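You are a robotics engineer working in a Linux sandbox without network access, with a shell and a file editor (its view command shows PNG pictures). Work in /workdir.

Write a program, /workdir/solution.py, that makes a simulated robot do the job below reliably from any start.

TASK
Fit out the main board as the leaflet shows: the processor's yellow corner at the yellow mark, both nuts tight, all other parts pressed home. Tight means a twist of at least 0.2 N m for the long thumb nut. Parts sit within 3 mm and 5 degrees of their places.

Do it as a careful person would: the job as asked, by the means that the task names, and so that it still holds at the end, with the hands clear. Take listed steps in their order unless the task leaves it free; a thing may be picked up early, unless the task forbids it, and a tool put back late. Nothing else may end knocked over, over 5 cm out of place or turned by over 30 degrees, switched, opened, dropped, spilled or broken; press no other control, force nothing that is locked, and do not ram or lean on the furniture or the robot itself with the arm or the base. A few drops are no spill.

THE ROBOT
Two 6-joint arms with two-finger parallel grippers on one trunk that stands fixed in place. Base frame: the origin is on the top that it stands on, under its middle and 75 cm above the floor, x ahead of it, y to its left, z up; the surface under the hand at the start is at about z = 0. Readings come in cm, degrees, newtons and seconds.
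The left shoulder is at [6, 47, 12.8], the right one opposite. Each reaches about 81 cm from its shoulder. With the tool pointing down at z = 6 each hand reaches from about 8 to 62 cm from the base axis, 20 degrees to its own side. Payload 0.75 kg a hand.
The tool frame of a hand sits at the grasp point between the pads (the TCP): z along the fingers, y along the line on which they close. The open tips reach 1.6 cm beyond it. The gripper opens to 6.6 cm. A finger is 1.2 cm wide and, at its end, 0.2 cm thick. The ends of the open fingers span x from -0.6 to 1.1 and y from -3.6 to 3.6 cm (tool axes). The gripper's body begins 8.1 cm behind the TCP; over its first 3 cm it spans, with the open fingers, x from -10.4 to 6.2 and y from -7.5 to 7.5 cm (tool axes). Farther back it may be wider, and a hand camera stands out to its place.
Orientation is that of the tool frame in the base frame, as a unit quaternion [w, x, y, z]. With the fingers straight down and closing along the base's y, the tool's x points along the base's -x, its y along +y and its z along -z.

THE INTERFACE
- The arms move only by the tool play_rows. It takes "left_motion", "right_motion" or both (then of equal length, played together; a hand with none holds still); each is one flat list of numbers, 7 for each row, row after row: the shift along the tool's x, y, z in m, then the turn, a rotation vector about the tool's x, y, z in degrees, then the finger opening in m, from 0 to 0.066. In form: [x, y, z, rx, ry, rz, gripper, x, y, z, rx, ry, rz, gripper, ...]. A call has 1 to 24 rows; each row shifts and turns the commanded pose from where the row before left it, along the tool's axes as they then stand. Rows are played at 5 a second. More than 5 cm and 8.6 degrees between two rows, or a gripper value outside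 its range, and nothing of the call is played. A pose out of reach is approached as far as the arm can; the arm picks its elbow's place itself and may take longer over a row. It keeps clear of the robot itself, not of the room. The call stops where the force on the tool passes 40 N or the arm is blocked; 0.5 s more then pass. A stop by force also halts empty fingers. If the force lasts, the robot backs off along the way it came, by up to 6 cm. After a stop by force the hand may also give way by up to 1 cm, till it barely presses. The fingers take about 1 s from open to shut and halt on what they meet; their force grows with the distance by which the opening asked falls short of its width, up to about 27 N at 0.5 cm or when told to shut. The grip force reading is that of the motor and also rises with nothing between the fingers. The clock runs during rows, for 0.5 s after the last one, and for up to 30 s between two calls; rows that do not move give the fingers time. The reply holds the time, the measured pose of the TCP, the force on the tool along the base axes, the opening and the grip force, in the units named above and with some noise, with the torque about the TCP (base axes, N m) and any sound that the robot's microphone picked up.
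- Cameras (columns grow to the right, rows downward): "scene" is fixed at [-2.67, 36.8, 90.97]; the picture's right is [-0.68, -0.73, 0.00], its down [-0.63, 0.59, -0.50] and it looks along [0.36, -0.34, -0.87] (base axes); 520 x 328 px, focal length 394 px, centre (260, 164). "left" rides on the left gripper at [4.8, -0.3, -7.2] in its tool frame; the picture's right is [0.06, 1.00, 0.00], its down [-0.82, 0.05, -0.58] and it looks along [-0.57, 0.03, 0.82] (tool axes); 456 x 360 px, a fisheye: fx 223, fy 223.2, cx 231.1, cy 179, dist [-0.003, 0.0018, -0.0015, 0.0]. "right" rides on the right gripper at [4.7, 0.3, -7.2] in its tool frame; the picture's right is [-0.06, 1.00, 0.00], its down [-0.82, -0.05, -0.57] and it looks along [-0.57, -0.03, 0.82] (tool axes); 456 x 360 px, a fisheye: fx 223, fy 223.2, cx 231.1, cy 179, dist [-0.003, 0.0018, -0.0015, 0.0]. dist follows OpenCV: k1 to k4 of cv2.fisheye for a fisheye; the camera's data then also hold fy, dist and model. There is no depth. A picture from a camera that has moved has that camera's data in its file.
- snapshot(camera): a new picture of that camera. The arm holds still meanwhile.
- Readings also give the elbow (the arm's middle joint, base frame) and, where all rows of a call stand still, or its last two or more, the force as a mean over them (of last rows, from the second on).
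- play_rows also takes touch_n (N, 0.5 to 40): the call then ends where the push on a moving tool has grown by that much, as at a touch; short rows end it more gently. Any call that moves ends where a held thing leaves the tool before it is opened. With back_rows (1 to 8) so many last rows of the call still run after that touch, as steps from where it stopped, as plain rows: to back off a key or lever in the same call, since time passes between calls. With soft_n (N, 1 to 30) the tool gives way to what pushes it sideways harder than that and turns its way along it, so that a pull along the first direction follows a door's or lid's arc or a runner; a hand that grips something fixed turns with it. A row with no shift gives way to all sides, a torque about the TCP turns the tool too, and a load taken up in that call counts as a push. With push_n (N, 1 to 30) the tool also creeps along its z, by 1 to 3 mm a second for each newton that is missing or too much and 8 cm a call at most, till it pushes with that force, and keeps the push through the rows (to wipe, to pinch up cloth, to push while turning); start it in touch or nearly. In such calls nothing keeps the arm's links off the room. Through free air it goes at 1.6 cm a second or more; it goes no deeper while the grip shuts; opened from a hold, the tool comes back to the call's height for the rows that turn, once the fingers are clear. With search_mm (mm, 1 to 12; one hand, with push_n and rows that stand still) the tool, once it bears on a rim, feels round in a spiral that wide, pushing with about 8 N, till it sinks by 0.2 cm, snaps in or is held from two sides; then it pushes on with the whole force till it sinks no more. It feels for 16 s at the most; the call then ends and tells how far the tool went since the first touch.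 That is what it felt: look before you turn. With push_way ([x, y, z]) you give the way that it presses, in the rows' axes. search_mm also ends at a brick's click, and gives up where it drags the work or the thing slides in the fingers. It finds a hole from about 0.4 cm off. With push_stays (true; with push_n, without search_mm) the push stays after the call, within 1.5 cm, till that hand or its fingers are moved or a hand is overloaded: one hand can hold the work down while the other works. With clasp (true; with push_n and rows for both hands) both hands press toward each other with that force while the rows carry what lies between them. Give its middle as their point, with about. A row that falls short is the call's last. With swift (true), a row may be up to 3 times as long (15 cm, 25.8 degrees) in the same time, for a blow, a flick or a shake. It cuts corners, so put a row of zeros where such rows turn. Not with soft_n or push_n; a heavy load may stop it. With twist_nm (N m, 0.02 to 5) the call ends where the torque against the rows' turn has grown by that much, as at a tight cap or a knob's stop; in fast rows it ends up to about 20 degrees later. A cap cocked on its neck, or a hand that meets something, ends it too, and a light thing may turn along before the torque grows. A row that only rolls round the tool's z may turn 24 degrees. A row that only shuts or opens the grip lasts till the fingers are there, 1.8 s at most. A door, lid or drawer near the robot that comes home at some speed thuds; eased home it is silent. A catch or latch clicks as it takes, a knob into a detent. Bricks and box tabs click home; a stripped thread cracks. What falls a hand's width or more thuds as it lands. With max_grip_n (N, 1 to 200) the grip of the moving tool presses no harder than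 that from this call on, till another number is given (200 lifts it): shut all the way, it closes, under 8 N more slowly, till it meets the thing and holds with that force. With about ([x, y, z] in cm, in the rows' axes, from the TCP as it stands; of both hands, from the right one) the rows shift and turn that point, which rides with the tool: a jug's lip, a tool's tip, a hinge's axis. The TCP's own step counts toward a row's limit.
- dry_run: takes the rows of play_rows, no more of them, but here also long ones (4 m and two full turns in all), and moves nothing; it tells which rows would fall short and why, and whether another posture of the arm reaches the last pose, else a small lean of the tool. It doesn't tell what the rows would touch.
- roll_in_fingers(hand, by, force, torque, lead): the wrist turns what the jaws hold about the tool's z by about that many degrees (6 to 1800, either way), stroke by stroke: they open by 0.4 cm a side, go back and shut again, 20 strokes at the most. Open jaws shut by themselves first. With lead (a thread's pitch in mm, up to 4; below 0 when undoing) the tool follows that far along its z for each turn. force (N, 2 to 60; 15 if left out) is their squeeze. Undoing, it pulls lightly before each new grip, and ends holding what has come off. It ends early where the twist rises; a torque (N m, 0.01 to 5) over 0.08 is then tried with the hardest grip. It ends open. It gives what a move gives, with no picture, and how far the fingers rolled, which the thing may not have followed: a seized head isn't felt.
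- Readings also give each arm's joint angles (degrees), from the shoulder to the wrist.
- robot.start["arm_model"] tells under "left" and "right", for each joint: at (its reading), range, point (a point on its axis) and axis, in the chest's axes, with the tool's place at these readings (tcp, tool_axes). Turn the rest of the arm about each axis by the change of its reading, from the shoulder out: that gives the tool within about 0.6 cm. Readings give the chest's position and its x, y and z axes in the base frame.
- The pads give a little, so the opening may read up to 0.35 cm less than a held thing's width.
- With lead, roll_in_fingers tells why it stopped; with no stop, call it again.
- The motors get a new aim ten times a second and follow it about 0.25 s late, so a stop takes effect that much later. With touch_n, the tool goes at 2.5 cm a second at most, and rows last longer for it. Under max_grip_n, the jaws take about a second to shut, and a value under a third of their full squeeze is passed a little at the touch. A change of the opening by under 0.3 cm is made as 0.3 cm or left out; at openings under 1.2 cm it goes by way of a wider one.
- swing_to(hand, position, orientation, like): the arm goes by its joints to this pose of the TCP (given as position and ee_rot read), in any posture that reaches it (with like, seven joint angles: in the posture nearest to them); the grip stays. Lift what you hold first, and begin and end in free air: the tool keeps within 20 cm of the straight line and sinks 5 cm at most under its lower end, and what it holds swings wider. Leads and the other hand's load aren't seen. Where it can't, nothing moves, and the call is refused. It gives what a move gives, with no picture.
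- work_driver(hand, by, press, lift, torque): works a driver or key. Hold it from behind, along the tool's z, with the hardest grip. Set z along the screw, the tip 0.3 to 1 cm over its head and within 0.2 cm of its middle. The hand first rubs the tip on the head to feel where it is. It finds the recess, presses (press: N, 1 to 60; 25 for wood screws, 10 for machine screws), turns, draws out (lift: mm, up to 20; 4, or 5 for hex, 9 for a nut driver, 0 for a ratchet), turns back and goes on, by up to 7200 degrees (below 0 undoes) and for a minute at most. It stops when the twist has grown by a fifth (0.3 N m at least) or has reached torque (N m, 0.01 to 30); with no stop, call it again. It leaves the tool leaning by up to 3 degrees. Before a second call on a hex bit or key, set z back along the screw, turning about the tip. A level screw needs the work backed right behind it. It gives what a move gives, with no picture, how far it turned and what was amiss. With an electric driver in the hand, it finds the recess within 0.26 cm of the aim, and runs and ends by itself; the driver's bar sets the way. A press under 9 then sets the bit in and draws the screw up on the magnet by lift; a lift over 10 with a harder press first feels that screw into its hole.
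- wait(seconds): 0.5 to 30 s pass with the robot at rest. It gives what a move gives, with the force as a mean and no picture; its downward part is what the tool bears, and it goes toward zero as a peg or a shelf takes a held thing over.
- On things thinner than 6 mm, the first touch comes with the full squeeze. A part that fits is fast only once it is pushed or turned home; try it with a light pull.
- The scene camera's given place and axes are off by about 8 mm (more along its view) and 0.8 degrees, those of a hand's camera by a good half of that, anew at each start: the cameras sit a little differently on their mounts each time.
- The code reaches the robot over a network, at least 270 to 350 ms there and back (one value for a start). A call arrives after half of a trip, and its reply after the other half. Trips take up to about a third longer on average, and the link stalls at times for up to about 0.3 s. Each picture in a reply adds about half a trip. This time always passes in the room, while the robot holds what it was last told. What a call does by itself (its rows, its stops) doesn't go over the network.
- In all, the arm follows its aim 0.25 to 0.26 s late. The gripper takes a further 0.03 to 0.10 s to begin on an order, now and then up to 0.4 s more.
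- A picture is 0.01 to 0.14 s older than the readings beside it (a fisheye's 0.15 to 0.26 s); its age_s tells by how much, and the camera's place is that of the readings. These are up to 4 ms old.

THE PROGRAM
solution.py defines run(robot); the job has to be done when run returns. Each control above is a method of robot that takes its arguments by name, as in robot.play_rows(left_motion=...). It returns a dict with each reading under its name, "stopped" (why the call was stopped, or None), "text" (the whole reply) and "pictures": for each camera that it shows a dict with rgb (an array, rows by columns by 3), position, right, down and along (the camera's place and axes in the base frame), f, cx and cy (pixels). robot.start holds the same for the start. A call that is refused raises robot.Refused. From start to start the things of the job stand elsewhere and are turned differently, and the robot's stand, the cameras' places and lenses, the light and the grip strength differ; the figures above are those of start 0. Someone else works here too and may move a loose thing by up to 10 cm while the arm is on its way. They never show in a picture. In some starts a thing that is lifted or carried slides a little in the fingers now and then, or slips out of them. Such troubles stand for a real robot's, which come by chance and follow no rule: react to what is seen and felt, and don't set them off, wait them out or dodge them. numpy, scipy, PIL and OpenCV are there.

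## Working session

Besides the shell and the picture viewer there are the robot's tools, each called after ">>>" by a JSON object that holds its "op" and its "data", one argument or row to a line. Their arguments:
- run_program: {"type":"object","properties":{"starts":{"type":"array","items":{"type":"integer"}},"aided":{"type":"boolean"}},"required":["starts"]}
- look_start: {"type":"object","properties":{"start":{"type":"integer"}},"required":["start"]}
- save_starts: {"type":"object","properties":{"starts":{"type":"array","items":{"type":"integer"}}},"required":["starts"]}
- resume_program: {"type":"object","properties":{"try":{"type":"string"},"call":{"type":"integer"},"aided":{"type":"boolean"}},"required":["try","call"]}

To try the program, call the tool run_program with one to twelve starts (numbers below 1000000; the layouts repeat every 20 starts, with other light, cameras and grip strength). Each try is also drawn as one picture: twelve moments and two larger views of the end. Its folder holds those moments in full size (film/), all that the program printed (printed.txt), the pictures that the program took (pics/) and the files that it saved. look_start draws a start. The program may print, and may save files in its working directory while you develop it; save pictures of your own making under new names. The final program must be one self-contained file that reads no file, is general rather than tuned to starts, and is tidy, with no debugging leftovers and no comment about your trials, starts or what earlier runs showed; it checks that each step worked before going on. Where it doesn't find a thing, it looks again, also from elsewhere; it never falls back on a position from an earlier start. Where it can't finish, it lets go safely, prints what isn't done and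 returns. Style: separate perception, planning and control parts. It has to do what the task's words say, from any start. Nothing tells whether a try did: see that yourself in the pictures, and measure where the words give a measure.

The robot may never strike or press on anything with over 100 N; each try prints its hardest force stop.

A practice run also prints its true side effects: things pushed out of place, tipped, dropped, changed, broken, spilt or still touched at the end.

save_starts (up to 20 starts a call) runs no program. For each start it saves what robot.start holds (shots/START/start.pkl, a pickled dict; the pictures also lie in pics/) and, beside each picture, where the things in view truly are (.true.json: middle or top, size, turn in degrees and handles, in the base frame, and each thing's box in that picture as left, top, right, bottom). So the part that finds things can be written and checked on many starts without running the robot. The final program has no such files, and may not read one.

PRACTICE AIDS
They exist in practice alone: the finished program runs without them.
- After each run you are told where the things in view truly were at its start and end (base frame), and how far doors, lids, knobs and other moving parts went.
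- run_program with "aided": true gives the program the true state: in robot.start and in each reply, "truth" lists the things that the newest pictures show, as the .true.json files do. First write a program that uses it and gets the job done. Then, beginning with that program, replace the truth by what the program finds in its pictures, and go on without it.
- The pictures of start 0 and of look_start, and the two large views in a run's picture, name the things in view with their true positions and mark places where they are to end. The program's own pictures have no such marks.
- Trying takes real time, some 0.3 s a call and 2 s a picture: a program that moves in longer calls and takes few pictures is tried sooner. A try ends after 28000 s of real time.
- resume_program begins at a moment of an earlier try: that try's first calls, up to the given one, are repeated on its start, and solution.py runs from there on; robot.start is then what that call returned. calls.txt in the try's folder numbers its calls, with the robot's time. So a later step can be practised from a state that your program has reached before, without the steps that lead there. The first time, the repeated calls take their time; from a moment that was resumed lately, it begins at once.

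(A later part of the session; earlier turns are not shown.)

```bash
cd /workdir; cat src/b_models.py | cut -c1-220; grep -n "def \|^class " src/a_geometry.py src/e_calibration.py src/j_room.py src/k_grasps.py src/c_kinematics.py | cut -c1-170
```

```text
# ======================================================================================
# Models. The world frame is the kit's: its origin lies on the table under the middle of
# the board, x runs toward the leaflet, y toward the card slots, z up.
# ======================================================================================

MAT_TOP, BOARD_TOP = 0.8, 3.0

TABLE, MAT, LAMINATE = (122, 160, 195), (200, 194, 175), (68, 84, 98)
SLATE, STEEL, IVORY, GOLD = (140, 154, 167), (205, 209, 211), (222, 220, 210), (205, 172, 80)
GREY, BLACK, WHITE, SILVER = (105, 110, 114), (66, 68, 69), (240, 240, 238), (180, 185, 187)
YELLOW, BRASS, BRONZE, BORE, ORANGE = (248, 215, 72), (205, 168, 75), (185, 148, 66), (110, 85, 35), (245, 145, 65)
RED, GREEN, TEAL, BLUE, PURPLE = (208, 80, 75), (75, 158, 95), (64, 183, 179), (92, 136, 215), (150, 103, 205)


def board_pieces():
    z = BOARD_TOP
    pieces = [box(0, 0, 19.0, 24.4, z - 0.16, z, LAMINATE), box(0, 0, 20.4, 25.8, MAT_TOP, 2.0, (160, 163, 160))]
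    for y in (10.48, 7.27, 4.06):
        pieces += frame(6.65, y, 2.2, 1.2, 0.25, z, z + 0.76, SLATE)
    for y in (-0.77, -4.48, -8.19):
        pieces += frame(8.14, y, 1.03, 1.8, 0.25, z, z + 0.76, STEEL)
    pieces += frame(0.44, 4.04, 2.0, 2.0, 0.24, z, z + 0.76, SLATE) + frame(-5.98, 4.74, 1.4, 1.4, 0.24, z, z + 0.76, SLATE)
    for y in (10.47, 7.46):
        pieces += frame(-3.48, y, 5.7, 0.82, 0.3, z, z + 0.7, IVORY)
    for x in (-4.68, -7.48):
        pieces += frame(x, -4.49, 0.8, 13.6, 0.26, z, z + 0.7, SLATE)
    pieces += [box(2.25, -4.49, 4.82, 4.82, z, z + 0.38, (75, 75, 78)), box(2.25, -4.49, 3.22, 3.22, z, z + 0.39, GOLD)]
    for a, b in itertools.product((-1, 1), repeat=2):
        pieces += [box(2.25 + 2.24 * a, -4.49 + 1.8 * b, 0.36, 1.23, z + 0.38, z + 0.68, STEEL),
                   box(2.25 + 1.8 * a, -4.49 + 2.24 * b, 1.23, 0.36, z + 0.38, z + 0.68, STEEL)]
    for y in (0.51, -9.49):
        pieces += [disc(2.25, y, 1.2, z, z + 0.9, (190, 192, 196)), disc(2.25, y, 0.57, z, z + 2.4, (200, 200, 205))]
    pieces += [box(2.44, 9.26, 1.16, 3.26, z, z + 0.01, WHITE),
               prism([(-0.98, -1.06), (-0.98, -2.43), (0.39, -1.06)], z, z + 0.01, YELLOW)]
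    for y in -1.2 - 1.1 * np.arange(7):
        pieces += [disc(-2.36, y, 0.66, z, z + 0.76, (50, 55, 70), 10), disc(-2.36, y, 0.66, z + 0.76, z + 0.78, (200, 205, 230), 10)]
    return pieces


def mat_pieces():
    z = MAT_TOP
    pieces = [box(-1.5, 0, 32, 74, 0, z, MAT), box(-15.95, 0, 1.85, 15, z, z + 0.01, (228, 218, 107))]
    holders = [(-11, y, 1.55, 2.3) for y in (20, 26, 32)] + [(-4, y, 2.7, 1.7) for y in (20, 26, 32)]
    for x, y, length, width in holders + [(3.5, 20, 1.9, 1.9), (9.5, 20, 2.5, 2.5)]:
        pieces += frame(x, y, length, width, 0.49, z, z + 0.86, GREY)
    for y in (28, 33.5):
        pieces += frame(7, y, 7.5, 1.3, 0.51, z, z + 0.7, GREY)
        pieces += [box(7 + 3.4 * a, y + 0.3 * b, 0.78, 0.38, z, z + 2.05, GREY) for a in (-1, 1) for b in (-1, 1)]
    for x in (-9.5, -14.1):
        pieces += frame(x, -25, 1.2, 13.9, 0.45, z, z + 0.7, BLACK)
        pieces += [box(x + 0.58 * a, -25 + 6.13 * b, 0.4, 0.8, z, z + 2.17, BLACK) for a in (-1, 1) for b in (-1, 1)]
    pieces += [box(-3.9, -19.5, 2.4, 2.4, z, z + 0.8, GREY)]
    return pieces + [disc(2.5, y, 0.5, z, z + 1.15, GREY) for y in (-17.5, -22.7)]


KIT = Solid(board_pieces() + mat_pieces(), 0.3)
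STANDS = Solid([disc(3, 0, 15, 0, 8, BLACK), disc(3, 0, 7, 0, 60, BLACK)] + [disc(6, y, 20, 0, 16, BLACK) for y in (-47, 47)], 100)
GROUND = [(Solid([box(0, 0, 200, 300, -1, 0, TABLE)], 1000), np.eye(4))]

# The hand, in the tool's frame. A finger's sections are z, then x from and to, then y from and to, counted from the opening.
TIP = np.array([0.35, 0, 1.58])
CAMERA_PLACE = np.array([4.8, 0, -7.2])
WIDEST = 6.6
FINGER = np.array([(1.58, -0.16, 0.86, 0.02, 0.2), (-3.0, -1.9, 1.72, 0.39, 2.07), (-4.2, -2.5, 2.6, 0.48, 2.5),
                   (-5.4, -2.9, 2.8, 0.56, 2.7), (-7.7, -2.3, 2.2, 0.6, 2.7)])
HAND_BODY = [box(0, 0, 5.2, 14.8, -10.0, -7.7, BLACK), box(-0.9, -0.2, 5.4, 4.4, -13.5, -10.0, BLACK),
             disc(0, 0, 7.6, -22.0, -13.5, BLACK, 8),
             Piece(*[[(5.7, y, -7.4), (6.5, y, -8.8), (5.2, y, -9.7), (4.3, y, -8.3)] for y in (-1.0, 1.0)], BLACK),
             Piece(*[[(-10.6, y, -9.6), (-11.8, y, -12.0), (-7.6, y, -14.0), (-3.6, y, -13.6), (-3.6, y, -11.6)]
                     for y in (-2.3, 2.3)], BLACK)]


def finger_pieces(opening, sections=FINGER):
    rings = [[[(x, s * (opening / 2 + y), z) for x, y in ((x0, y0), (x1, y0), (x1, y1), (x0, y1))]
              for z, x0, x1, y0, y1 in sections] for s in (-1, 1)]
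    return [Piece(a, b, (45, 45, 47)) for finger in rings for a, b in zip(finger, finger[1:])]


@dataclass(eq=False)
class Kind:
    """A kind of part. Its origin is the middle of its underside, and seated its axes are the kit's.

    grips: where fingers can pinch it, as middle, closing axis and width. turns: how many ways round it fits.
    entry: how far above its seat it first meets its socket. tell: the colour that gives it away.
    forces: the pushes to try till it snaps home. packed: the places in the kit that are made for it."""
    solid: Solid
    tell: tuple
    grips: list
    turns: int
    entry: float
    forces: tuple = (11, 17, 23)
    packed: list = field(default_factory=list)

    def symmetries(self):
        return np.array([pose(turn(Z, 360 * k / self.turns)) for k in range(self.turns)])

    def middle(self):
        return (self.solid.low + self.solid.high) / 2

    def snaps(self):
        return len(self.forces) > 1

    def rolls(self):
        return self.solid.pieces[0].round

    def rests(self):
        """The poses in which it stands firmly on level ground at z = 0, with its middle over the origin."""
        rests = []
        for *down, offset in ConvexHull(self.solid.corners).equations:
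            R = between(down, -Z) if down[2] < 0.999 else turn(X, 180)
            if all(M[2, :3] @ S[:3, :3] @ R[2] < 0.995 for M in rests for S in self.symmetries()) and self.firmness(R) > 0.11:
                rests.append(pose(R, [*(-R @ self.middle())[:2], -offset]))
        return rests

    def firmness(self, R):
        """The slope at which it tips over when it stands turned by R."""
        volumes = [ConvexHull(piece.corners).volume for piece in self.solid.pieces]
        corners = (self.solid.corners - np.average(self.solid.centres, 0, volumes)) @ R.T
        base = cv2.convexHull(corners[corners[:, 2] < corners[:, 2].min() + 0.02, :2].astype(np.float32))
        return cv2.pointPolygonTest(base, (0, 0), True) / -corners[:, 2].min()


def module(colour):
    pieces = [box(0, 0, 2.18, 1.32, 0.7, 2.3, colour), box(0, 0, 1.6, 0.58, 0, 0.7, BLACK)]
    return Kind(Solid(pieces), colour, [((0, 0, 1.55), X, 2.18), ((0, 0, 1.55), Y, 1.32), ((0, 0, 1.15), Z, 2.3)], 2, 0.7)


def plug(colour):
    pieces = [box(0, 0, 1.13, 1.7, 0.68, 3.05, colour), box(0, 0, 0.46, 1.22, 0, 0.68, SILVER)]
    return Kind(Solid(pieces), colour, [((0, 0, 2.0), X, 1.13), ((0, 0, 2.0), Y, 1.7), ((0, 0, 1.52), Z, 3.05)], 2, 0.7)


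def card(colour):
    pieces = [box(0, 0, 7.6, 0.15, 0.59, 4.6, colour), box(0, 0, 7.6, 0.78, 4.6, 5.4, colour), box(0, 0, 5.0, 0.15, 0, 0.59, GOLD),
              box(2.9, -0.66, 1.8, 1.18, 2.65, 4.37, SILVER), box(-1.2, -0.12, 1.6, 0.1, 1.77, 3.37, BLACK),
              box(-0.94, 0.12, 1.0, 0.1, 1.7, 2.7, BLACK)]
    grips = [((x, 0, 4.9), Y, 0.78) for x in (-2.8, -1.4, 0, 2.8)] + [((x, 0, 2.7), Z, 5.4) for x in (-1.8, 0, 1.8)]
    grips += [((x, 0, 3.0), Z, 4.81) for x in (-3.25, 3.25)] + [((2.9, -0.65, 3.5), X, 1.8)]
    return Kind(Solid(pieces, 0.2), colour, grips, 1, 0.6, (12, 18, 24), [(7, y, 1.0) for y in (28, 33.5)])


def processor():
    corner = prism([(-1.56, 1.56), (-1.56, 0.21), (-0.21, 1.56)], 0.17, 0.51, YELLOW)
    pieces = [box(0, 0, 3.8, 3.8, 0, 0.17, GREEN), box(0, 0, 3.14, 3.14, 0.17, 0.5, SILVER), corner]
    return Kind(Solid(pieces), GREEN, [((0, 0, 0.1), axis, 3.8) for axis in (X, Y)], 1, 0.3, (), [(-3.9, -19.5, 1.6)])


def beeper():
    pieces = [disc(0, 0, 1.38, 0.68, 2.08, BLACK, 24), box(0, 0, 0.8, 0.8, 0, 0.68, BLACK), disc(0, 0, 0.24, 2.0, 2.085, SLATE, 10)]
    return Kind(Solid(pieces, 0.1), BLACK, [((0, 0, 1.45), turn(Z, a) @ X, 1.38) for a in range(0, 90, 15)], 4, 0.7)


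def cooler():
    pieces = [box(0, 0, 2.4, 2.4, 0.7, 1.0, BRONZE), box(0, 0, 1.4, 1.4, 0, 0.7, BLACK), box(0, 0, 2.3, 2.3, 1.0, 2.02, BORE)]
    pieces += [box(x, y, 0.26, 0.26, 1.0, 2.08, BRONZE) for x, y in itertools.product(np.linspace(-1.07, 1.07, 6), repeat=2)]
    return Kind(Solid(pieces), BRONZE, [((0, 0, 1.4), X, 2.4), ((0, 0, 1.04), Z, 2.08)], 4, 0.7)


def heat_sink():
    pieces = frame(0, 0, 6.03, 6.03, 0.28, 2.65, 2.97, STEEL) + [box(0, 0, 5.9, 5.7, 0.4, 2.65, GREY), box(0, 0, 1.8, 12, 0, 0.4, STEEL)]
    pieces += [box(0, 0, 6.03, 6.03, 0, 0.4, STEEL)] + [box(0, y, 6.03, 0.16, 0.4, 2.65, STEEL) for y in (-2.935, 2.935)]
    pieces += [disc(0, y, 0.7, 0, 0.41, GREY, 10) for y in (-5, 5)]
    return Kind(Solid(pieces, 0.25), SILVER, [((0, 0, 1.8), axis, 6.03) for axis in (X, Y)], 2, 1.5, (5,))


def nut():
    pieces = [disc(0, 0, 2.4, 2.6, 3.7, BRASS, 24), disc(0, 0, 1.37, 0, 2.6, BRASS, 24), disc(0, 0, 0.6, -0.001, 3.701, (60, 45, 20), 10)]
    return Kind(Solid(pieces), BRASS, [((0, 0, 3.15), X, 2.4), ((0, 0, 1.5), X, 1.37)], 24, 1.0, (), [(2.5, y, 0.8) for y in (-17.5, -22.7)])


def fan():
    pieces = [box(0, 0, 5.4, 5.4, 0, 1.48, BLACK), disc(0, 0, 1.6, 0.1, 1.49, WHITE)]
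    return Kind(Solid(pieces, 0.2), BLACK, [((0, 0, 0.85), X, 5.4)], 4, 0.4)


def memory():
    pieces = [box(0, 0, 0.72, 13.25, 0.65, 3.3, BLUE), box(0, 0, 0.15, 13.0, 0, 0.65, GOLD), box(0, -4.21, 0.74, 3.04, 1.8, 3.31, WHITE)]
    grips = [((0, y, 2.5), X, 0.72) for y in (-3, 0, 3)] + [((0, y, 1.65), Z, 3.3) for y in (-3, 0, 3)]
    return Kind(Solid(pieces, 0.3), BLUE, grips, 1, 0.65, (14, 21, 28), [(x, -25, 1.0) for x in (-9.5, -14.1)])


PROCESSOR, BEEPER, SINK, NUT, MEMORY, YELLOW_PLUG = processor(), beeper(), heat_sink(), nut(), memory(), plug(YELLOW)

# The leaflet's steps in their order: name, kind and seat.
STEPS = [
    ("processor", PROCESSOR, (2.25, -4.49, 3.39)),
    ("beeper", BEEPER, (-5.98, 4.74, 3.06)),
    ("chipset cooler", cooler(), (0.44, 4.04, 3.06)),
    ("teal module", module(TEAL), (6.65, 4.06, 3.06)),
    ("purple module", module(PURPLE), (6.65, 7.27, 3.06)),
    ("orange module", module(ORANGE), (6.65, 10.48, 3.06)),
    ("white plug", plug(WHITE), (8.14, -8.19, 3.06)),
    ("first yellow plug", YELLOW_PLUG, (8.14, -4.48, 3.06)),
    ("second yellow plug", YELLOW_PLUG, (8.14, -0.77, 3.06)),
    ("heat sink", SINK, (2.25, -4.49, 3.9)),
    ("first nut", NUT, (2.25, 0.51, 4.4)),
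    ("second nut", NUT, (2.25, -9.49, 4.4)),
    ("fan", fan(), (2.25, -4.49, 6.5)),
    ("first memory module", MEMORY, (-4.68, -4.49, 3.06)),
    ("second memory module", MEMORY, (-7.48, -4.49, 3.06)),
    ("red card", card(RED), (-3.48, 7.46, 3.15)),
    ("green card", card(GREEN), (-3.48, 10.47, 3.15)),
]
src/a_geometry.py:18:def unit(v):
src/a_geometry.py:23:def rot(v):
src/a_geometry.py:28:def turn(axis, degrees):
src/a_geometry.py:32:def rotvec(R):
src/a_geometry.py:36:def angle(R):
src/a_geometry.py:41:def between(a, b):
src/a_geometry.py:47:def pose(R=np.eye(3), p=(0, 0, 0)):
src/a_geometry.py:53:def shift(p):
src/a_geometry.py:57:def inv(M):
src/a_geometry.py:61:def apply(M, points):
src/a_geometry.py:65:def nudge(M, d):
src/a_geometry.py:70:def difference(A, B):
src/a_geometry.py:75:def blend(A, B, s):
src/a_geometry.py:79:class Piece:
src/a_geometry.py:82:    def __init__(self, low, high, colour):
src/a_geometry.py:101:def prism(outline, z0, z1, colour):
src/a_geometry.py:106:def box(x, y, length, width, z0, z1, colour):
src/a_geometry.py:111:def disc(x, y, diameter, z0, z1, colour, sides=16):
src/a_geometry.py:116:def frame(x, y, length, width, wall, z0, z1, colour):
src/a_geometry.py:122:class Solid:
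src/a_geometry.py:125:    def __init__(self, pieces, spacing=0.15):
src/a_geometry.py:145:    def clearance(self, points, reach=3.0):
src/a_geometry.py:156:class Hits:
src/a_geometry.py:165:def cast(bodies, origin, rays):
src/e_calibration.py:8:class Calibration:
src/e_calibration.py:19:    def __init__(self, chains, mounts):
src/e_calibration.py:26:    def _terms(self, side, x):
src/e_calibration.py:31:    def base(self):
src/e_calibration.py:34:    def tool(self, side, q, x=None):
src/e_calibration.py:39:    def mount(self, side, x=None):
src/e_calibration.py:42:    def camera(self, side, q, x=None):
src/e_calibration.py:45:    def posture(self, side, M):
src/e_calibration.py:52:    def _slopes(self, predict):
src/e_calibration.py:63:    def doubt(self, side, q):
src/e_calibration.py:68:    def learn(self, side, q, M, information):
src/e_calibration.py:75:        def predict(x):
src/e_calibration.py:90:def plan_view(view, centre, half, cell, height):
src/e_calibration.py:98:def find_kit(view):
src/e_calibration.py:121:def best_shifts(view, solid, M, edges, radius, count):
src/e_calibration.py:140:def locate_camera(view, solid, covariance, others):
src/e_calibration.py:167:def read_pose(reply, side):
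src/e_calibration.py:172:def read_camera(picture):
src/e_calibration.py:177:class Eyes:
src/e_calibration.py:180:    def __init__(self, start, chains):
src/e_calibration.py:188:    def readings(self, side, picture):
src/e_calibration.py:191:    def see_fingers(self, side, picture, opening):
src/e_calibration.py:199:    def raw_view(self, side, picture, opening):
src/e_calibration.py:207:    def find_stand(self, side, picture, opening):
src/e_calibration.py:218:    def develop(self, side, picture, opening, bodies, learn=True):
src/e_calibration.py:233:    def balance(self, side, view, bodies):
src/e_calibration.py:247:    def tool(self, side, q):
src/e_calibration.py:250:    def posture(self, side, M):
src/j_room.py:6:def hand_points():
src/j_room.py:20:def skin(poses, openings):
src/j_room.py:28:class Room:
src/j_room.py:33:    def __init__(self, scene, without=None):
src/j_room.py:39:    def gap(self, points, grades):
src/j_room.py:43:    def hand_gap(self, poses, openings, wider=0):
src/j_room.py:48:    def opening_for(self, tool, grasp, most):
src/j_room.py:55:    def in_sight(self, eyes, target, beyond):
src/j_room.py:61:def between_postures(path, step=0.03):
src/j_room.py:66:def route(eyes, room, side, start, goal, opening, load=None):
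src/j_room.py:70:    def gaps(postures):
src/j_room.py:77:    def lifts(q):
src/j_room.py:93:def viewpoint(eyes, room, side, start, target, distance, taken, rng, steep=0.6, size=2.0):
src/k_grasps.py:12:class Grasps:
src/k_grasps.py:18:    def __len__(self):
src/k_grasps.py:21:    def __getitem__(self, index):
src/k_grasps.py:24:    def openings(self, leeway=LEEWAY):
src/k_grasps.py:27:    def turned(self, symmetries):
src/k_grasps.py:33:def clearances(solid, points):
src/k_grasps.py:37:def pad_contact(solid, poses, widths):
src/k_grasps.py:45:def grasps_of(kind):
src/k_grasps.py:61:def slips_off(kind, grasps, ways):
src/k_grasps.py:68:def hand_balls(grasps):
src/k_grasps.py:80:def hands_gap(first, second):
src/c_kinematics.py:9:def about(axis, angles):
src/c_kinematics.py:20:class Chain:
src/c_kinematics.py:26:    def __init__(self, model, chest):
src/c_kinematics.py:38:    def links(self, q):
src/c_kinematics.py:50:    def forward(self, q):
src/c_kinematics.py:53:    def inverse(self, M):
src/c_kinematics.py:67:    def margin(self, q):
src/c_kinematics.py:81:    def load(self, q):
```

```bash
cd /workdir; cat dev/t38.py dev/t38s.py; sed -n 118,260p src/e_calibration.py; sed -n 120,200p src/a_geometry.py
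```

```text
import os,sys; os.chdir('/tmp'); sys.path.insert(0,'/workdir/dev')
from ph import *
import glob
R=pickle.load(open(f'r35_{sys.argv[1]}.pkl','rb')); K={v:k for k,v in NAME.items()}; B=[(KIT,np.eye(4))]+GROUND; out=[]; last=None
for r in R:
    if r[0]!=last: V=pickle.load(open(glob.glob(f'/workdir/runs/02[45]_start{r[0]}/views.pkl')[0],'rb')); last=r[0]
    kind,M=K[r[1]],r[-1]; c=apply(M,kind.middle()); rows=[]
    for v in best_views(V,c,5):
        e=visible_edges(v,kind.solid,M,B)
        if not len(e.index): continue
        pts,px,nr=edge_frames(v,kind.solid,M,e.index); own=cast([(kind.solid,M)]+B,v.pose[:3,3],v.rays(np.vstack([px-0.7*nr,px+0.7*nr]))).body.reshape(2,-1)==0
        _,_,off,w=measure_edges(v,kind.solid,M,e,2)
        rows.append(np.c_[off,w,~own.all(0),np.full(len(w),np.linalg.norm(v.pose[:3,3]-c))])
    out.append((r[:-1],np.vstack(rows) if rows else np.zeros((0,4))))
pickle.dump(out,open(f'r38_{sys.argv[1]}.pkl','wb'))
import pickle,numpy as np
R=sum((pickle.load(open(f'/tmp/r38_{k}.pkl','rb')) for k in (0,1)),[])
def sup(E,k,cap,tol,p):
    if not len(E): return 0
    off,w,o,d=E.T; u=np.where(o>0,1,min(1,cap*o.sum()/max(1,(1-o).sum())))*(20/d)**p
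    return (u*np.minimum(k*w,1)*(abs(off)<tol)).sum()/max(u.sum(),8)
for k,cap,tol,p,a in [(2,99,1,0,1),(2,.5,1,0,1),(4,.5,1,0,1),(4,.5,.7,0,1),(4,.5,.7,2,1),(4,.25,.7,2,1),(8,.5,.6,2,1),(4,.5,.7,2,1.5),(4,.5,.7,2,2),(4,.5,.5,2,1.5)]:
    S=np.array([(sup(E,k,cap,tol,p)+a*r[8])*2/(1+a) for r,E in R]); d=np.array([r[2] for r,E in R]); N=np.array([r[1] for r,E in R]); t,f=d<0.2,d>1.5
    print((k,cap,tol,p,a),'true',np.quantile(S[t],[0,.02,.1,.5]).round(2),'false',np.quantile(S[f],[.9,.98,1]).round(2),' '.join(f"{n[:3]} {S[t&(N==n)].min():.2f}/{S[f&(N==n)].max():.2f}" for n in ('chipset cooler','orange module','white plug','nut','heat sink')))
    return [pose(turn(Z, yaw + flip), place) for flip in (0, 180)]


def best_shifts(view, solid, M, edges, radius, count):
    """The shifts in the picture, up to radius pixels, at which the model's edges match best."""
    keep = np.linspace(0, len(edges.index) - 1, min(len(edges.index), 500)).astype(int)
    _, pixels, normals = edge_frames(view, solid, M, edges.index[keep])
    stride = max(1.0, radius / 12)
    smooth = cv2.GaussianBlur(view.rgb, (0, 0), 0.8 * stride)
    shifts = np.dstack(np.meshgrid(*[np.arange(-12, 13) * stride] * 2)).reshape(-1, 2)
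    shifts = shifts[np.linalg.norm(shifts, axis=1) <= radius]
    places = pixels[:, None] + shifts
    change = view.sample(places + stride * normals[:, None], smooth) - view.sample(places - stride * normals[:, None], smooth)
    rise = np.einsum("nsc,nc->ns", change, unit(edges.contrast[keep]) @ OPPONENT)
    score = (np.tanh(rise / (0.5 * np.linalg.norm(edges.contrast[keep], axis=1))[:, None]) * view.shows(places)).sum(0)
    best = []
    for _ in range(count):
        best.append(shifts[score.argmax()])
        score[np.linalg.norm(shifts - best[-1], axis=1) < 3 * stride] = -1e9
    return best


def locate_camera(view, solid, covariance, others):
    """Fits the camera's pose to the edges of a solid at the origin, starting from the view's pose and its covariance."""
    guess, eye = view.pose, np.eye(4)
    lever = np.eye(6)
    lever[:3, 3:] = np.cross(guess[:3, 3], np.eye(3)).T
    information = np.linalg.inv(lever @ covariance @ lever.T)
    blur = view.lens.f[0] * np.sqrt(np.trace(covariance[:3, :3]) / guess[2, 3] ** 2 + np.trace(covariance[3:, 3:]))
    starts, reaches = [eye], (4, 2.5, 2)
    if blur > 5:
        edges = visible_edges(view, solid, eye, others)
        if len(edges.index) < 50:
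            return Fit(guess, np.zeros((6, 6)), 0.0, 0)
        middle = view.project(solid.points[edges.index].mean(0))
        starts = [shift(guess[:3, 3]) @ pose(between(view.rays(middle), view.rays(middle + s))) @ shift(-guess[:3, 3])
                  for s in best_shifts(view, solid, eye, edges, min(2.5 * blur, 45), 2)]
        reaches = (14, 10, 10, 7, 7, 5, 4, 3, 2, 2) if blur > 12 else (7, 5, 4, 3, 2, 2)
    best = None
    for start in starts:
        fit = fit_pose([view], solid, start, others, information, reaches, prior=eye)
        if best is None or fit.support > best.support:
            best = fit
        if best.support > 0.6:
            break
    back = np.linalg.inv(lever)
    return Fit(inv(best.pose) @ guess, lever.T @ best.information @ lever, best.support, best.count)


def read_pose(reply, side):
    w, x, y, z = reply[side + "_ee_rot"]
    return pose(Rotation.from_quat([x, y, z, w]).as_matrix(), reply[side + "_position"])


def read_camera(picture):
    axes = np.c_[picture["right"], picture["down"], picture["along"]]
    return pose(Rotation.from_matrix(axes).as_matrix(), picture["position"])


class Eyes:
    """Turns the hands' pictures into views with true poses and even colours, and keeps the calibration up to date."""

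    def __init__(self, start, chains):
        pictures = start["pictures"]
        self.lenses = {side: Lens(pictures[side]) for side in SIDES}
        mounts = {side: inv(read_pose(start, side)) @ read_camera(pictures[side]) for side in SIDES}
        self.calibration = Calibration(chains, mounts)
        self.gains = {side: np.ones(3) for side in SIDES}
        self.trims = {side: np.eye(4) for side in SIDES}

    def readings(self, side, picture):
        return self.calibration.chains[side].inverse(read_camera(picture) @ inv(self.calibration.mounts[side]))

    def see_fingers(self, side, picture, opening):
        """Learns from the sight of the empty fingers how the camera sits on the hand."""
        lens = self.lenses[side]
        view = View(np.array(picture["rgb"], np.uint8), lens, self.calibration.mount(side), lens.usable)
        fit = locate_camera(view, Solid(finger_pieces(opening, FINGER[:2]), 0.1), np.linalg.inv(spread(0.3, 0.5)), [])
        if fit.support > 0.45:
            self.calibration.learn(side, None, fit.pose, fit.information)

    def raw_view(self, side, picture, opening):
        lens, mount = self.lenses[side], self.calibration.mount(side)
        coarse = lens.grid[::2, ::2]
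        hits = cast([(Solid(finger_pieces(opening), 100), np.eye(4))], mount[:3, 3], coarse.reshape(-1, 3) @ mount[:3, :3].T)
        fingers = cv2.resize((hits.body == 0).reshape(coarse.shape[:2]).astype(np.uint8), (lens.width, lens.height))
        free = lens.usable & (cv2.dilate(fingers, np.ones((7, 7))) == 0)
        return View(np.array(picture["rgb"], np.uint8), lens, self.calibration.camera(side, self.readings(side, picture)), free)

    def find_stand(self, side, picture, opening):
        """Looks for the kit with nothing known of its place; tells whether it was found."""
        calibration, found = self.calibration, []
        calibration.stand = np.eye(4)
        for kit in find_kit(self.raw_view(side, picture, opening)):
            calibration.stand = inv(kit)
            view = self.raw_view(side, picture, opening)
            found.append((locate_camera(view, KIT, calibration.doubt(side, self.readings(side, picture)), GROUND), inv(kit)))
        fit, calibration.stand = max(found, key=lambda f: f[0].support)
        return fit.support > 0.5 and fit.count > 300

    def develop(self, side, picture, opening, bodies, learn=True):
        """The view that a picture gives; bodies are the parts that may hide the kit."""
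        calibration, q = self.calibration, self.readings(side, picture)
        view = self.raw_view(side, picture, opening)
        fit = locate_camera(view, KIT, calibration.doubt(side, q), bodies + GROUND)
        view.located = fit.support > 0.45 and fit.count > 150
        if view.located:
            if learn:
                calibration.learn(side, q, fit.pose, fit.information)
            model, W = calibration.camera(side, q), np.linalg.inv(calibration.doubt(side, q))
            view.pose = nudge(model, np.linalg.solve(W + fit.information, fit.information @ difference(fit.pose, model)))
        self.trims[side] = view.pose @ inv(calibration.camera(side, q))
        self.balance(side, view, bodies)
        return view

    def balance(self, side, view, bodies):
        """Scales the picture's colours so that mat, table and board have their known ones."""
        rays, seen = view.lens.grid[::7, ::7][view.free[::7, ::7]], view.rgb[::7, ::7][view.free[::7, ::7]]
        rays = rays @ view.pose[:3, :3].T
        hits = cast([(KIT, np.eye(4))] + bodies + GROUND, view.pose[:3, 3], rays)
        places = view.pose[:3, 3] + rays * hits.depth[:, None]
        usable = (hits.normal[:, 2] > 0.9) & (np.abs(places[:, :2] - [-6, 0]) < [24, 37]).all(1) & (seen.max(1) < 253)
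        for surfaces in ([MAT], [MAT, TABLE, LAMINATE]):
            chosen = usable & (hits.colour[:, None] == np.array(surfaces)).all(2).any(1)
            if chosen.sum() > 120:
                self.gains[side] = np.median(hits.colour[chosen] / (seen[chosen] + 0.5), axis=0)
                break
        view.gain = self.gains[side].astype(np.float32)

    def tool(self, side, q):
        return self.trims[side] @ self.calibration.tool(side, q)

    def posture(self, side, M):
        return self.calibration.posture(side, inv(self.trims[side]) @ M)


class Solid:
    """A union of convex pieces, with points spread along its edges."""

    def __init__(self, pieces, spacing=0.15):
        self.pieces = pieces
        self.corners = np.vstack([p.corners for p in pieces])
        self.low, self.high = self.corners.min(0), self.corners.max(0)
        self.centres = np.array([p.centre for p in pieces])
        self.radii = np.array([p.radius for p in pieces])
        self.radius = np.linalg.norm(self.corners, axis=1).max()
        rows, first = [], 0
        for piece in pieces:
            for i, j, a, b, smooth in piece.edges:
                count = max(1, round(np.linalg.norm(piece.corners[i] - piece.corners[j]) / spacing))
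                rows += [(first + i, first + j, (k + 0.5) / count, smooth, *piece.normals[a], *piece.normals[b])
                         for k in range(count)]
            first += len(piece.corners)
        rows = np.array(rows)
        self.ends, self.share, self.smooth = rows[:, :2].astype(int), rows[:, 2:3], rows[:, 3] > 0
        self.flanks = rows[:, 4:].reshape(-1, 2, 3)
        start, end = self.corners[self.ends[:, 0]], self.corners[self.ends[:, 1]]
        self.points, self.tangents = start + self.share * (end - start), unit(end - start)

    def clearance(self, points, reach=3.0):
        """Roughly how far each point (own axes) is from the solid, up to reach; below 0 inside."""
        gap = np.full(len(points), reach)
        low, high = points.min(0) - reach, points.max(0) + reach
        for piece in self.pieces:
            if (piece.corners.max(0) > low).all() and (piece.corners.min(0) < high).all():
                gap = np.minimum(gap, (points @ piece.normals.T - piece.offsets).max(1))
        return gap


@dataclass
class Hits:
    """What rays meet first: distance, index of the body, its colour, the face's normal and a number for the face."""
    depth: np.ndarray
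    body: np.ndarray
    colour: np.ndarray
    normal: np.ndarray
    face: np.ndarray


def cast(bodies, origin, rays):
    """Casts unit rays from one origin at (solid, pose) pairs."""
    n = len(rays)
    hits = Hits(np.full(n, 1e3), np.full(n, -1), np.full((n, 3), 255.0), np.zeros((n, 3)), np.full(n, -1))
    for index, (solid, M) in enumerate(bodies):
        o, v = apply(inv(M), origin), rays @ M[:3, :3]
        towards = solid.centres - o
        cone = np.sqrt(np.maximum((towards ** 2).sum(1) - solid.radii ** 2, 0))
        near = towards @ v.T >= np.where(cone > 0, cone, -1e3)[:, None]
        for k in np.flatnonzero(near.any(1)):
            piece, chosen = solid.pieces[k], np.flatnonzero(near[k])
            slope = piece.normals @ v[chosen].T
            t = (piece.offsets - piece.normals @ o)[:, None] / np.where(np.abs(slope) < 1e-9, 1e-9, slope)
            entry = np.where(slope <= -1e-9, t, -1e3)
            enter = entry.max(0)
            ok = (enter > 0) & (enter < np.where(slope > -1e-9, t, 1e3).min(0)) & (enter < hits.depth[chosen])
            side, chosen = entry[:, ok].argmax(0), chosen[ok]
            hits.depth[chosen], hits.body[chosen], hits.colour[chosen] = enter[ok], index, piece.colour
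            hits.normal[chosen] = piece.normals[side] @ M[:3, :3].T
            hits.face[chosen] = (index * 256 + k) * 32 + side
    return hits
```

```bash
cd /workdir; cat src/j_room.py src/k_grasps.py; cat dev/eng.py | head -40
```

```text
# ======================================================================================
# Planning: free space, routes and viewpoints
# ======================================================================================


def hand_points():
    """Points on the hand's skin: place with the fingers shut, the way each moves as they open, and its grade of margin."""
    rows = []
    for back in (0, 0.3, 0.6, 1.0, 1.5, 2.1, 2.8, 3.6, 4.6, 5.8, 7.0, 8.2, 9.2):
        x0, x1, y0, y1 = (np.interp(back, TIP[2] - FINGER[:, 0], FINGER[:, k]) for k in range(1, 5))
        grade = 1 + np.searchsorted([1.2, 3.0, 5.0], back)
        rows += [(x, s * y, TIP[2] - back, s, grade) for x in np.linspace(x0, x1, 5) for y in (y0, y1) for s in (-1, 1)]
    rows = np.array(rows + [(*point, 0, 5) for point in Solid(HAND_BODY, 2.4).points], np.float32)
    return rows[:, :3], rows[:, 3], rows[:, 4].astype(int)


HAND_POINTS, HAND_SIDES, HAND_GRADES = hand_points()


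def skin(poses, openings):
    """The hand's points for an array of tool poses with their openings."""
    poses = poses.astype(np.float32)
    points = HAND_POINTS @ np.swapaxes(poses[:, :3, :3], 1, 2) + poses[:, None, :3, 3]
    half = np.broadcast_to(openings, len(poses)).astype(np.float32) / 2
    return points + (half[:, None] * HAND_SIDES)[..., None] * poses[:, None, :3, 1]


class Room:
    """The heights of what is in the way, widened by several grades of margin."""

    MARGINS = np.array([0, 0.1, 0.2, 0.4, 0.7, 1.2, 1.8, 2.4])

    def __init__(self, scene, without=None):
        levels = [np.maximum(np.maximum(scene.heights(without), scene.clutter), scene.blanket)]
        for step in np.round(np.diff(self.MARGINS) / CELL).astype(int):
            levels.append(cv2.dilate(levels[-1], cv2.getStructuringElement(cv2.MORPH_ELLIPSE, (2 * step + 1,) * 2)))
        self.levels = np.array(levels)

    def gap(self, points, grades):
        """How high each point is above what lies within its margin."""
        return points[..., 2] - self.levels[(grades, *cell_of(points))]

    def hand_gap(self, poses, openings, wider=0):
        gaps = [(self.gap(skin(poses[k:k + 500], np.broadcast_to(openings, len(poses))[k:k + 500]), HAND_GRADES + wider)
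                 - 0.6 * self.MARGINS[HAND_GRADES - 1]).min(1) for k in range(0, len(poses), 500)]
        return np.concatenate(gaps + [[]])

    def opening_for(self, tool, grasp, most):
        """How far the fingers should open round a part, with the tool at a pose: by the most leeway that there is room for."""
        for leeway, wider in ((1.8, 1), (1.3, 1), (LEEWAY, 0)):
            if leeway <= most and self.hand_gap(tool[None], grasp.openings(leeway), wider)[0] > 0:
                return grasp.openings(leeway)[0]
        return grasp.openings(SCANT)[0]

    def in_sight(self, eyes, target, beyond):
        """Whether lines from the eyes to a target stay free till they are within a given distance of it."""
        lines = target + unit(eyes - target)[:, None] * np.linspace(beyond, beyond + 10, 40)[:, None]
        return self.gap(lines, 1).min(1) > 0


def between_postures(path, step=0.03):
    return np.vstack([np.linspace(a, b, 2 + int(np.abs((b - a) * [1, 1, 1, 0.5, 0.5, 0.25]).max() / step))[1:]
                      for a, b in zip(path, path[1:])])


def route(eyes, room, side, start, goal, opening, load=None):
    """Postures that lead from start to goal, with the arm raised at the shoulder as far as is needed.

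    load: the points, in the tool's frame, of what the hand holds."""
    def gaps(postures):
        poses = eyes.tool(side, postures)
        gap = room.hand_gap(poses, opening, 2)
        if load is not None:
            gap = np.minimum(gap, room.gap(load @ np.swapaxes(poses[:, :3, :3], 1, 2) + poses[:, None, :3, 3], 4).min(1))
        return gap

    def lifts(q):
        raised = q - np.radians([0, 2, 4, 7, 11, 16, 23, 32])[:, None] * np.eye(6)[1]
        return list(raised[gaps(raised) > 1.0]) or [raised[-1]]

    best, best_gap = None, -np.inf
    ups, downs = lifts(start), lifts(goal)
    for k in range(max(len(ups), len(downs))):
        up, down = ups[min(k, len(ups) - 1)], downs[min(k, len(downs) - 1)]
        gap = gaps(between_postures([up, down])).min()
        if gap > best_gap:
            best, best_gap = [up, down, goal], gap
        if gap > 1.0:
            break
    return best


def viewpoint(eyes, room, side, start, target, distance, taken, rng, steep=0.6, size=2.0):
    """A posture from which the hand's camera sees the target, near to start and from a way not yet taken, or None."""
    count, mount = 1500, eyes.calibration.mount(side)
    poses = np.tile(np.eye(4), (count, 1, 1))
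    lean = Rotation.from_rotvec(np.c_[rng.normal(0, 0.45, (count, 2)), np.zeros(count)]).as_matrix()
    poses[:, :3, :3] = lean @ about(2, rng.uniform(-np.pi, np.pi, count)) @ DOWN
    sight = unit(np.c_[rng.uniform(-0.2, 0.2, count), rng.uniform(-0.4, -0.1, count), np.ones(count)]) @ mount[:3, :3].T
    ranges = distance * rng.uniform(0.95, 1.35, count)
    poses[:, :3, 3] = target - np.einsum("nij,nj->ni", poses[:, :3, :3], mount[:3, 3] + sight * ranges[:, None])
    postures, cameras = eyes.posture(side, poses), (poses @ mount)[:, :3, 3]
    ways = unit(cameras - target)
    usable = np.flatnonzero((eyes.calibration.chains[side].margin(postures) > 4) & (ways[:, 2] > 0.35))
    usable = usable[(room.hand_gap(poses[usable], WIDEST, 2) > 1.2) & room.in_sight(cameras[usable], target, size)]
    if not len(usable):
        return None
    novelty = np.min([np.linalg.norm(ways - way, axis=1) for way in taken] + [np.full(count, 0.9)], axis=0)
    score = novelty + steep * ways[:, 2] - ranges / distance - 0.08 * np.abs(postures - start).max(1)
    return postures[usable[score[usable].argmax()]]
# ======================================================================================
# Planning: ways to hold a part
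# ======================================================================================

LEEWAY, SCANT = 0.8, 0.45
NUT_GRIP = 2.75
NEAR_TIPS = HAND_GRADES <= 3
PAD = np.array([(x, 0, TIP[2] - back) for x in np.linspace(-0.05, 0.75, 5) for back in np.arange(0.05, 1.5, 0.15)])


@dataclass
class Grasps:
    """Poses of the tool in a part's frame, with the widths between the fingers and what each grasp costs."""
    poses: np.ndarray
    widths: np.ndarray
    costs: np.ndarray

    def __len__(self):
        return len(self.widths)

    def __getitem__(self, index):
        return Grasps(self.poses[index], self.widths[index], self.costs[index])

    def openings(self, leeway=LEEWAY):
        return np.minimum(self.widths + leeway, WIDEST)

    def turned(self, symmetries):
        """These grasps for each of the part's symmetries, one after the other."""
        count = len(symmetries)
        return Grasps((symmetries[:, None] @ self.poses).reshape(-1, 4, 4), np.tile(self.widths, count), np.tile(self.costs, count))


def clearances(solid, points):
    return solid.clearance(points.reshape(-1, 3)).reshape(points.shape[:-1])


def pad_contact(solid, poses, widths):
    """The share of the worse pad that lies on the part."""
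    pads = PAD + np.multiply.outer(np.outer(widths / 2 - 0.1, [-1, 1]), Y)[:, :, None]
    points = np.einsum("nij,nspj->nspi", poses[:, :3, :3], pads) + poses[:, None, None, :3, 3]
    return (clearances(solid, points) < 0.03).mean(2).min(1)


@functools.cache
def grasps_of(kind):
    rows = []
    for (middle, axis, width), sign, degrees, bite in itertools.product(kind.grips, (-1, 1), range(0, 360, 15), (-0.3, 0, 0.25, 0.55, 0.9)):
        along = turn(axis, degrees) @ (Y if abs(axis[2]) > 0.9 else -Z)
        R = np.c_[np.cross(sign * axis, along), sign * axis, along]
        rows.append((pose(R, middle + bite * along - R @ TIP), width))
    poses, widths = (np.array(column) for column in zip(*rows))
    contact = pad_contact(kind.solid, poses, widths)
    free = (clearances(kind.solid, skin(poses, widths + 0.2)) - 0.6 * (HAND_GRADES == 5)).min(1) > 0.07
    costs = 0.25 / (contact + 0.1)
    if kind is BEEPER:
        sight = unit(TIP - CAMERA_PLACE) @ np.swapaxes(poses[:, :3, :3], 1, 2)
        costs += 1.5 * (sight[:, 2] < -0.7) * (poses[:, 2, 2] > -0.95)
    return Grasps(poses, widths, costs)[free & (contact > 0.07)]


def slips_off(kind, grasps, ways):
    """Whether the opened fingers come off the part without touching it, along the given ways in its frame."""
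    points = skin(grasps.poses, grasps.openings())[:, NEAR_TIPS]
    ways = np.broadcast_to(ways, (len(grasps), 3))[:, None]
    return np.min([clearances(kind.solid, points + d * ways).min(1) for d in (0.25, 0.5, 0.8, 1.2, 1.8, 2.6)], axis=0) > 0.12


def hand_balls(grasps):
    """Middles of balls that cover the hand, in the part's frame, and their radii."""
    rows = []
    for back in (0.35, 1.1, 2.0, 3.1, 4.5, 6.2, 8.2):
        x0, x1, y0, y1 = (np.interp(back, TIP[2] - FINGER[:, 0], FINGER[:, k]) for k in range(1, 5))
        rows += [((x0 + x1) / 2, s * (y0 + y1) / 2, TIP[2] - back, s, 0.55 * (x1 - x0)) for s in (-1, 1)]
    rows += [(0, y, -9, 0, 3.4) for y in (-5.5, 0, 5.5)] + [(0, 0, z, 0, 4.5) for z in (-14, -20)]
    rows = np.array(rows + [(5.3, 0, -8.5, 0, 2), (-9, 0, -12, 0, 3.6), (-5.5, 0, -12.5, 0, 3)], np.float32)
    local = rows[:, :3] + np.outer(grasps.widths / 2 + 0.4, rows[:, 3])[..., None] * Y
    return (local @ np.swapaxes(grasps.poses[:, :3, :3], 1, 2) + grasps.poses[:, None, :3, 3]).astype(np.float32), rows[:, 4]


def hands_gap(first, second):
    """How far apart two hands stay, for pairs of grasps on one part."""
    (a, radii), (b, _) = hand_balls(first), hand_balls(second)
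    squares = (a ** 2).sum(2)[:, :, None] + (b ** 2).sum(2)[:, None] - 2 * a @ np.swapaxes(b, 1, 2)
    return (np.sqrt(np.maximum(squares, 0)) - 1.1 * (radii[:, None] + radii)).min((1, 2))
"""exec the src pieces into this namespace, plus dev helpers"""
import glob as _g, pickle, sys, time, os
os.environ.setdefault('OPENBLAS_NUM_THREADS','1'); os.environ.setdefault('OMP_NUM_THREADS','1')
for _f in sorted(_g.glob('/workdir/src/[a-z]_*.py')): exec(compile(open(_f).read(),_f,'exec'))
sys.path.insert(0,'/workdir/dev')
from show import grid, load, snaps
np.set_printoptions(precision=3,suppress=True,linewidth=170)
def overlay(view,bodies,others=[],scale=3,centre=None,half=60,cols=[(255,0,0),(0,255,0),(255,0,255),(0,255,255)]):
    im=np.clip(view.rgb*view.gain,0,255).astype(np.uint8); o=np.zeros(2)
    if centre is not None:
        c=view.project(np.array(centre,float)) if len(centre)==3 else np.array(centre); o=np.round(c)-half
        im=cv2.warpAffine(im,np.array([[1,0,-o[0]],[0,1,-o[1]]],float),(2*half,2*half))
    im=cv2.resize(im,None,fx=scale,fy=scale,interpolation=cv2.INTER_CUBIC)
    for k,(s,M) in enumerate(bodies):
        e=visible_edges(view,s,M,others+[b for j,b in enumerate(bodies) if j!=k]); uv=(view.project(apply(M,s.points[e.index]))-o+0.5)*scale-0.5
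        for u,v in np.round(uv).astype(int):
            if 0<=u<im.shape[1]-1 and 0<=v<im.shape[0]-1: im[v:v+1+(scale>2),u:u+1+(scale>2)]=cols[k%len(cols)]
    return im
def fit_shape(build,P,obs,free,iters=(3,2,2,1.5,1.5),sig=0.1,pose_info=None,spacing=0.15):
    """obs: list of [views, M, others]; poses refined too. P dict is updated."""
    P0=dict(P)
    for reach in iters:
        S=Solid(build(P),spacing); D=[]
        for k in free:
            c=np.vstack([p.corners for p in build({**P,k:P[k]+0.001})]); d=(c-S.corners)/0.001
            D.append(d[S.ends[:,0]]*(1-S.share)+d[S.ends[:,1]]*S.share)
        D=np.array(D); n=len(free); H=np.eye(n)/sig**2; g=np.array([P0[k]-P[k] for k in free])/sig**2; rs=[]
        for ob in obs:
            views,M,others=ob[:3]
            if pose_info is not None: M=ob[1]=fit_pose(views,S,M,others,pose_info,(reach,reach)).pose
            Hl=np.zeros((n+6,n+6)); gl=np.zeros(n+6)
            for v in views:
                e=visible_edges(v,S,M,others); pts,gr,off,w=measure_edges(v,S,M,e,reach)
                J=np.hstack([np.einsum('knc,nc->nk',D[:,e.index],gr@M[:3,:3]),gr,np.cross(pts-M[:3,3],gr)])
                w=w/(1+(off/(0.4*reach))**2)**2/0.49; Hl+=J.T@(J*w[:,None]); gl+=J.T@(w*off); rs.append(np.abs(off[w>0.1]))
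            A=Hl[n:,n:]+(pose_info if pose_info is not None else np.eye(6)*1e12)
            H+=Hl[:n,:n]-Hl[:n,n:]@np.linalg.solve(A,Hl[n:,:n]); g+=gl[:n]-Hl[:n,n:]@np.linalg.solve(A,gl[n:])
        st=np.linalg.solve(H,g)
        for k,s in zip(free,st): P[k]=P[k]+1.3*s
    sd=np.sqrt(np.diag(np.linalg.inv(H)))
```

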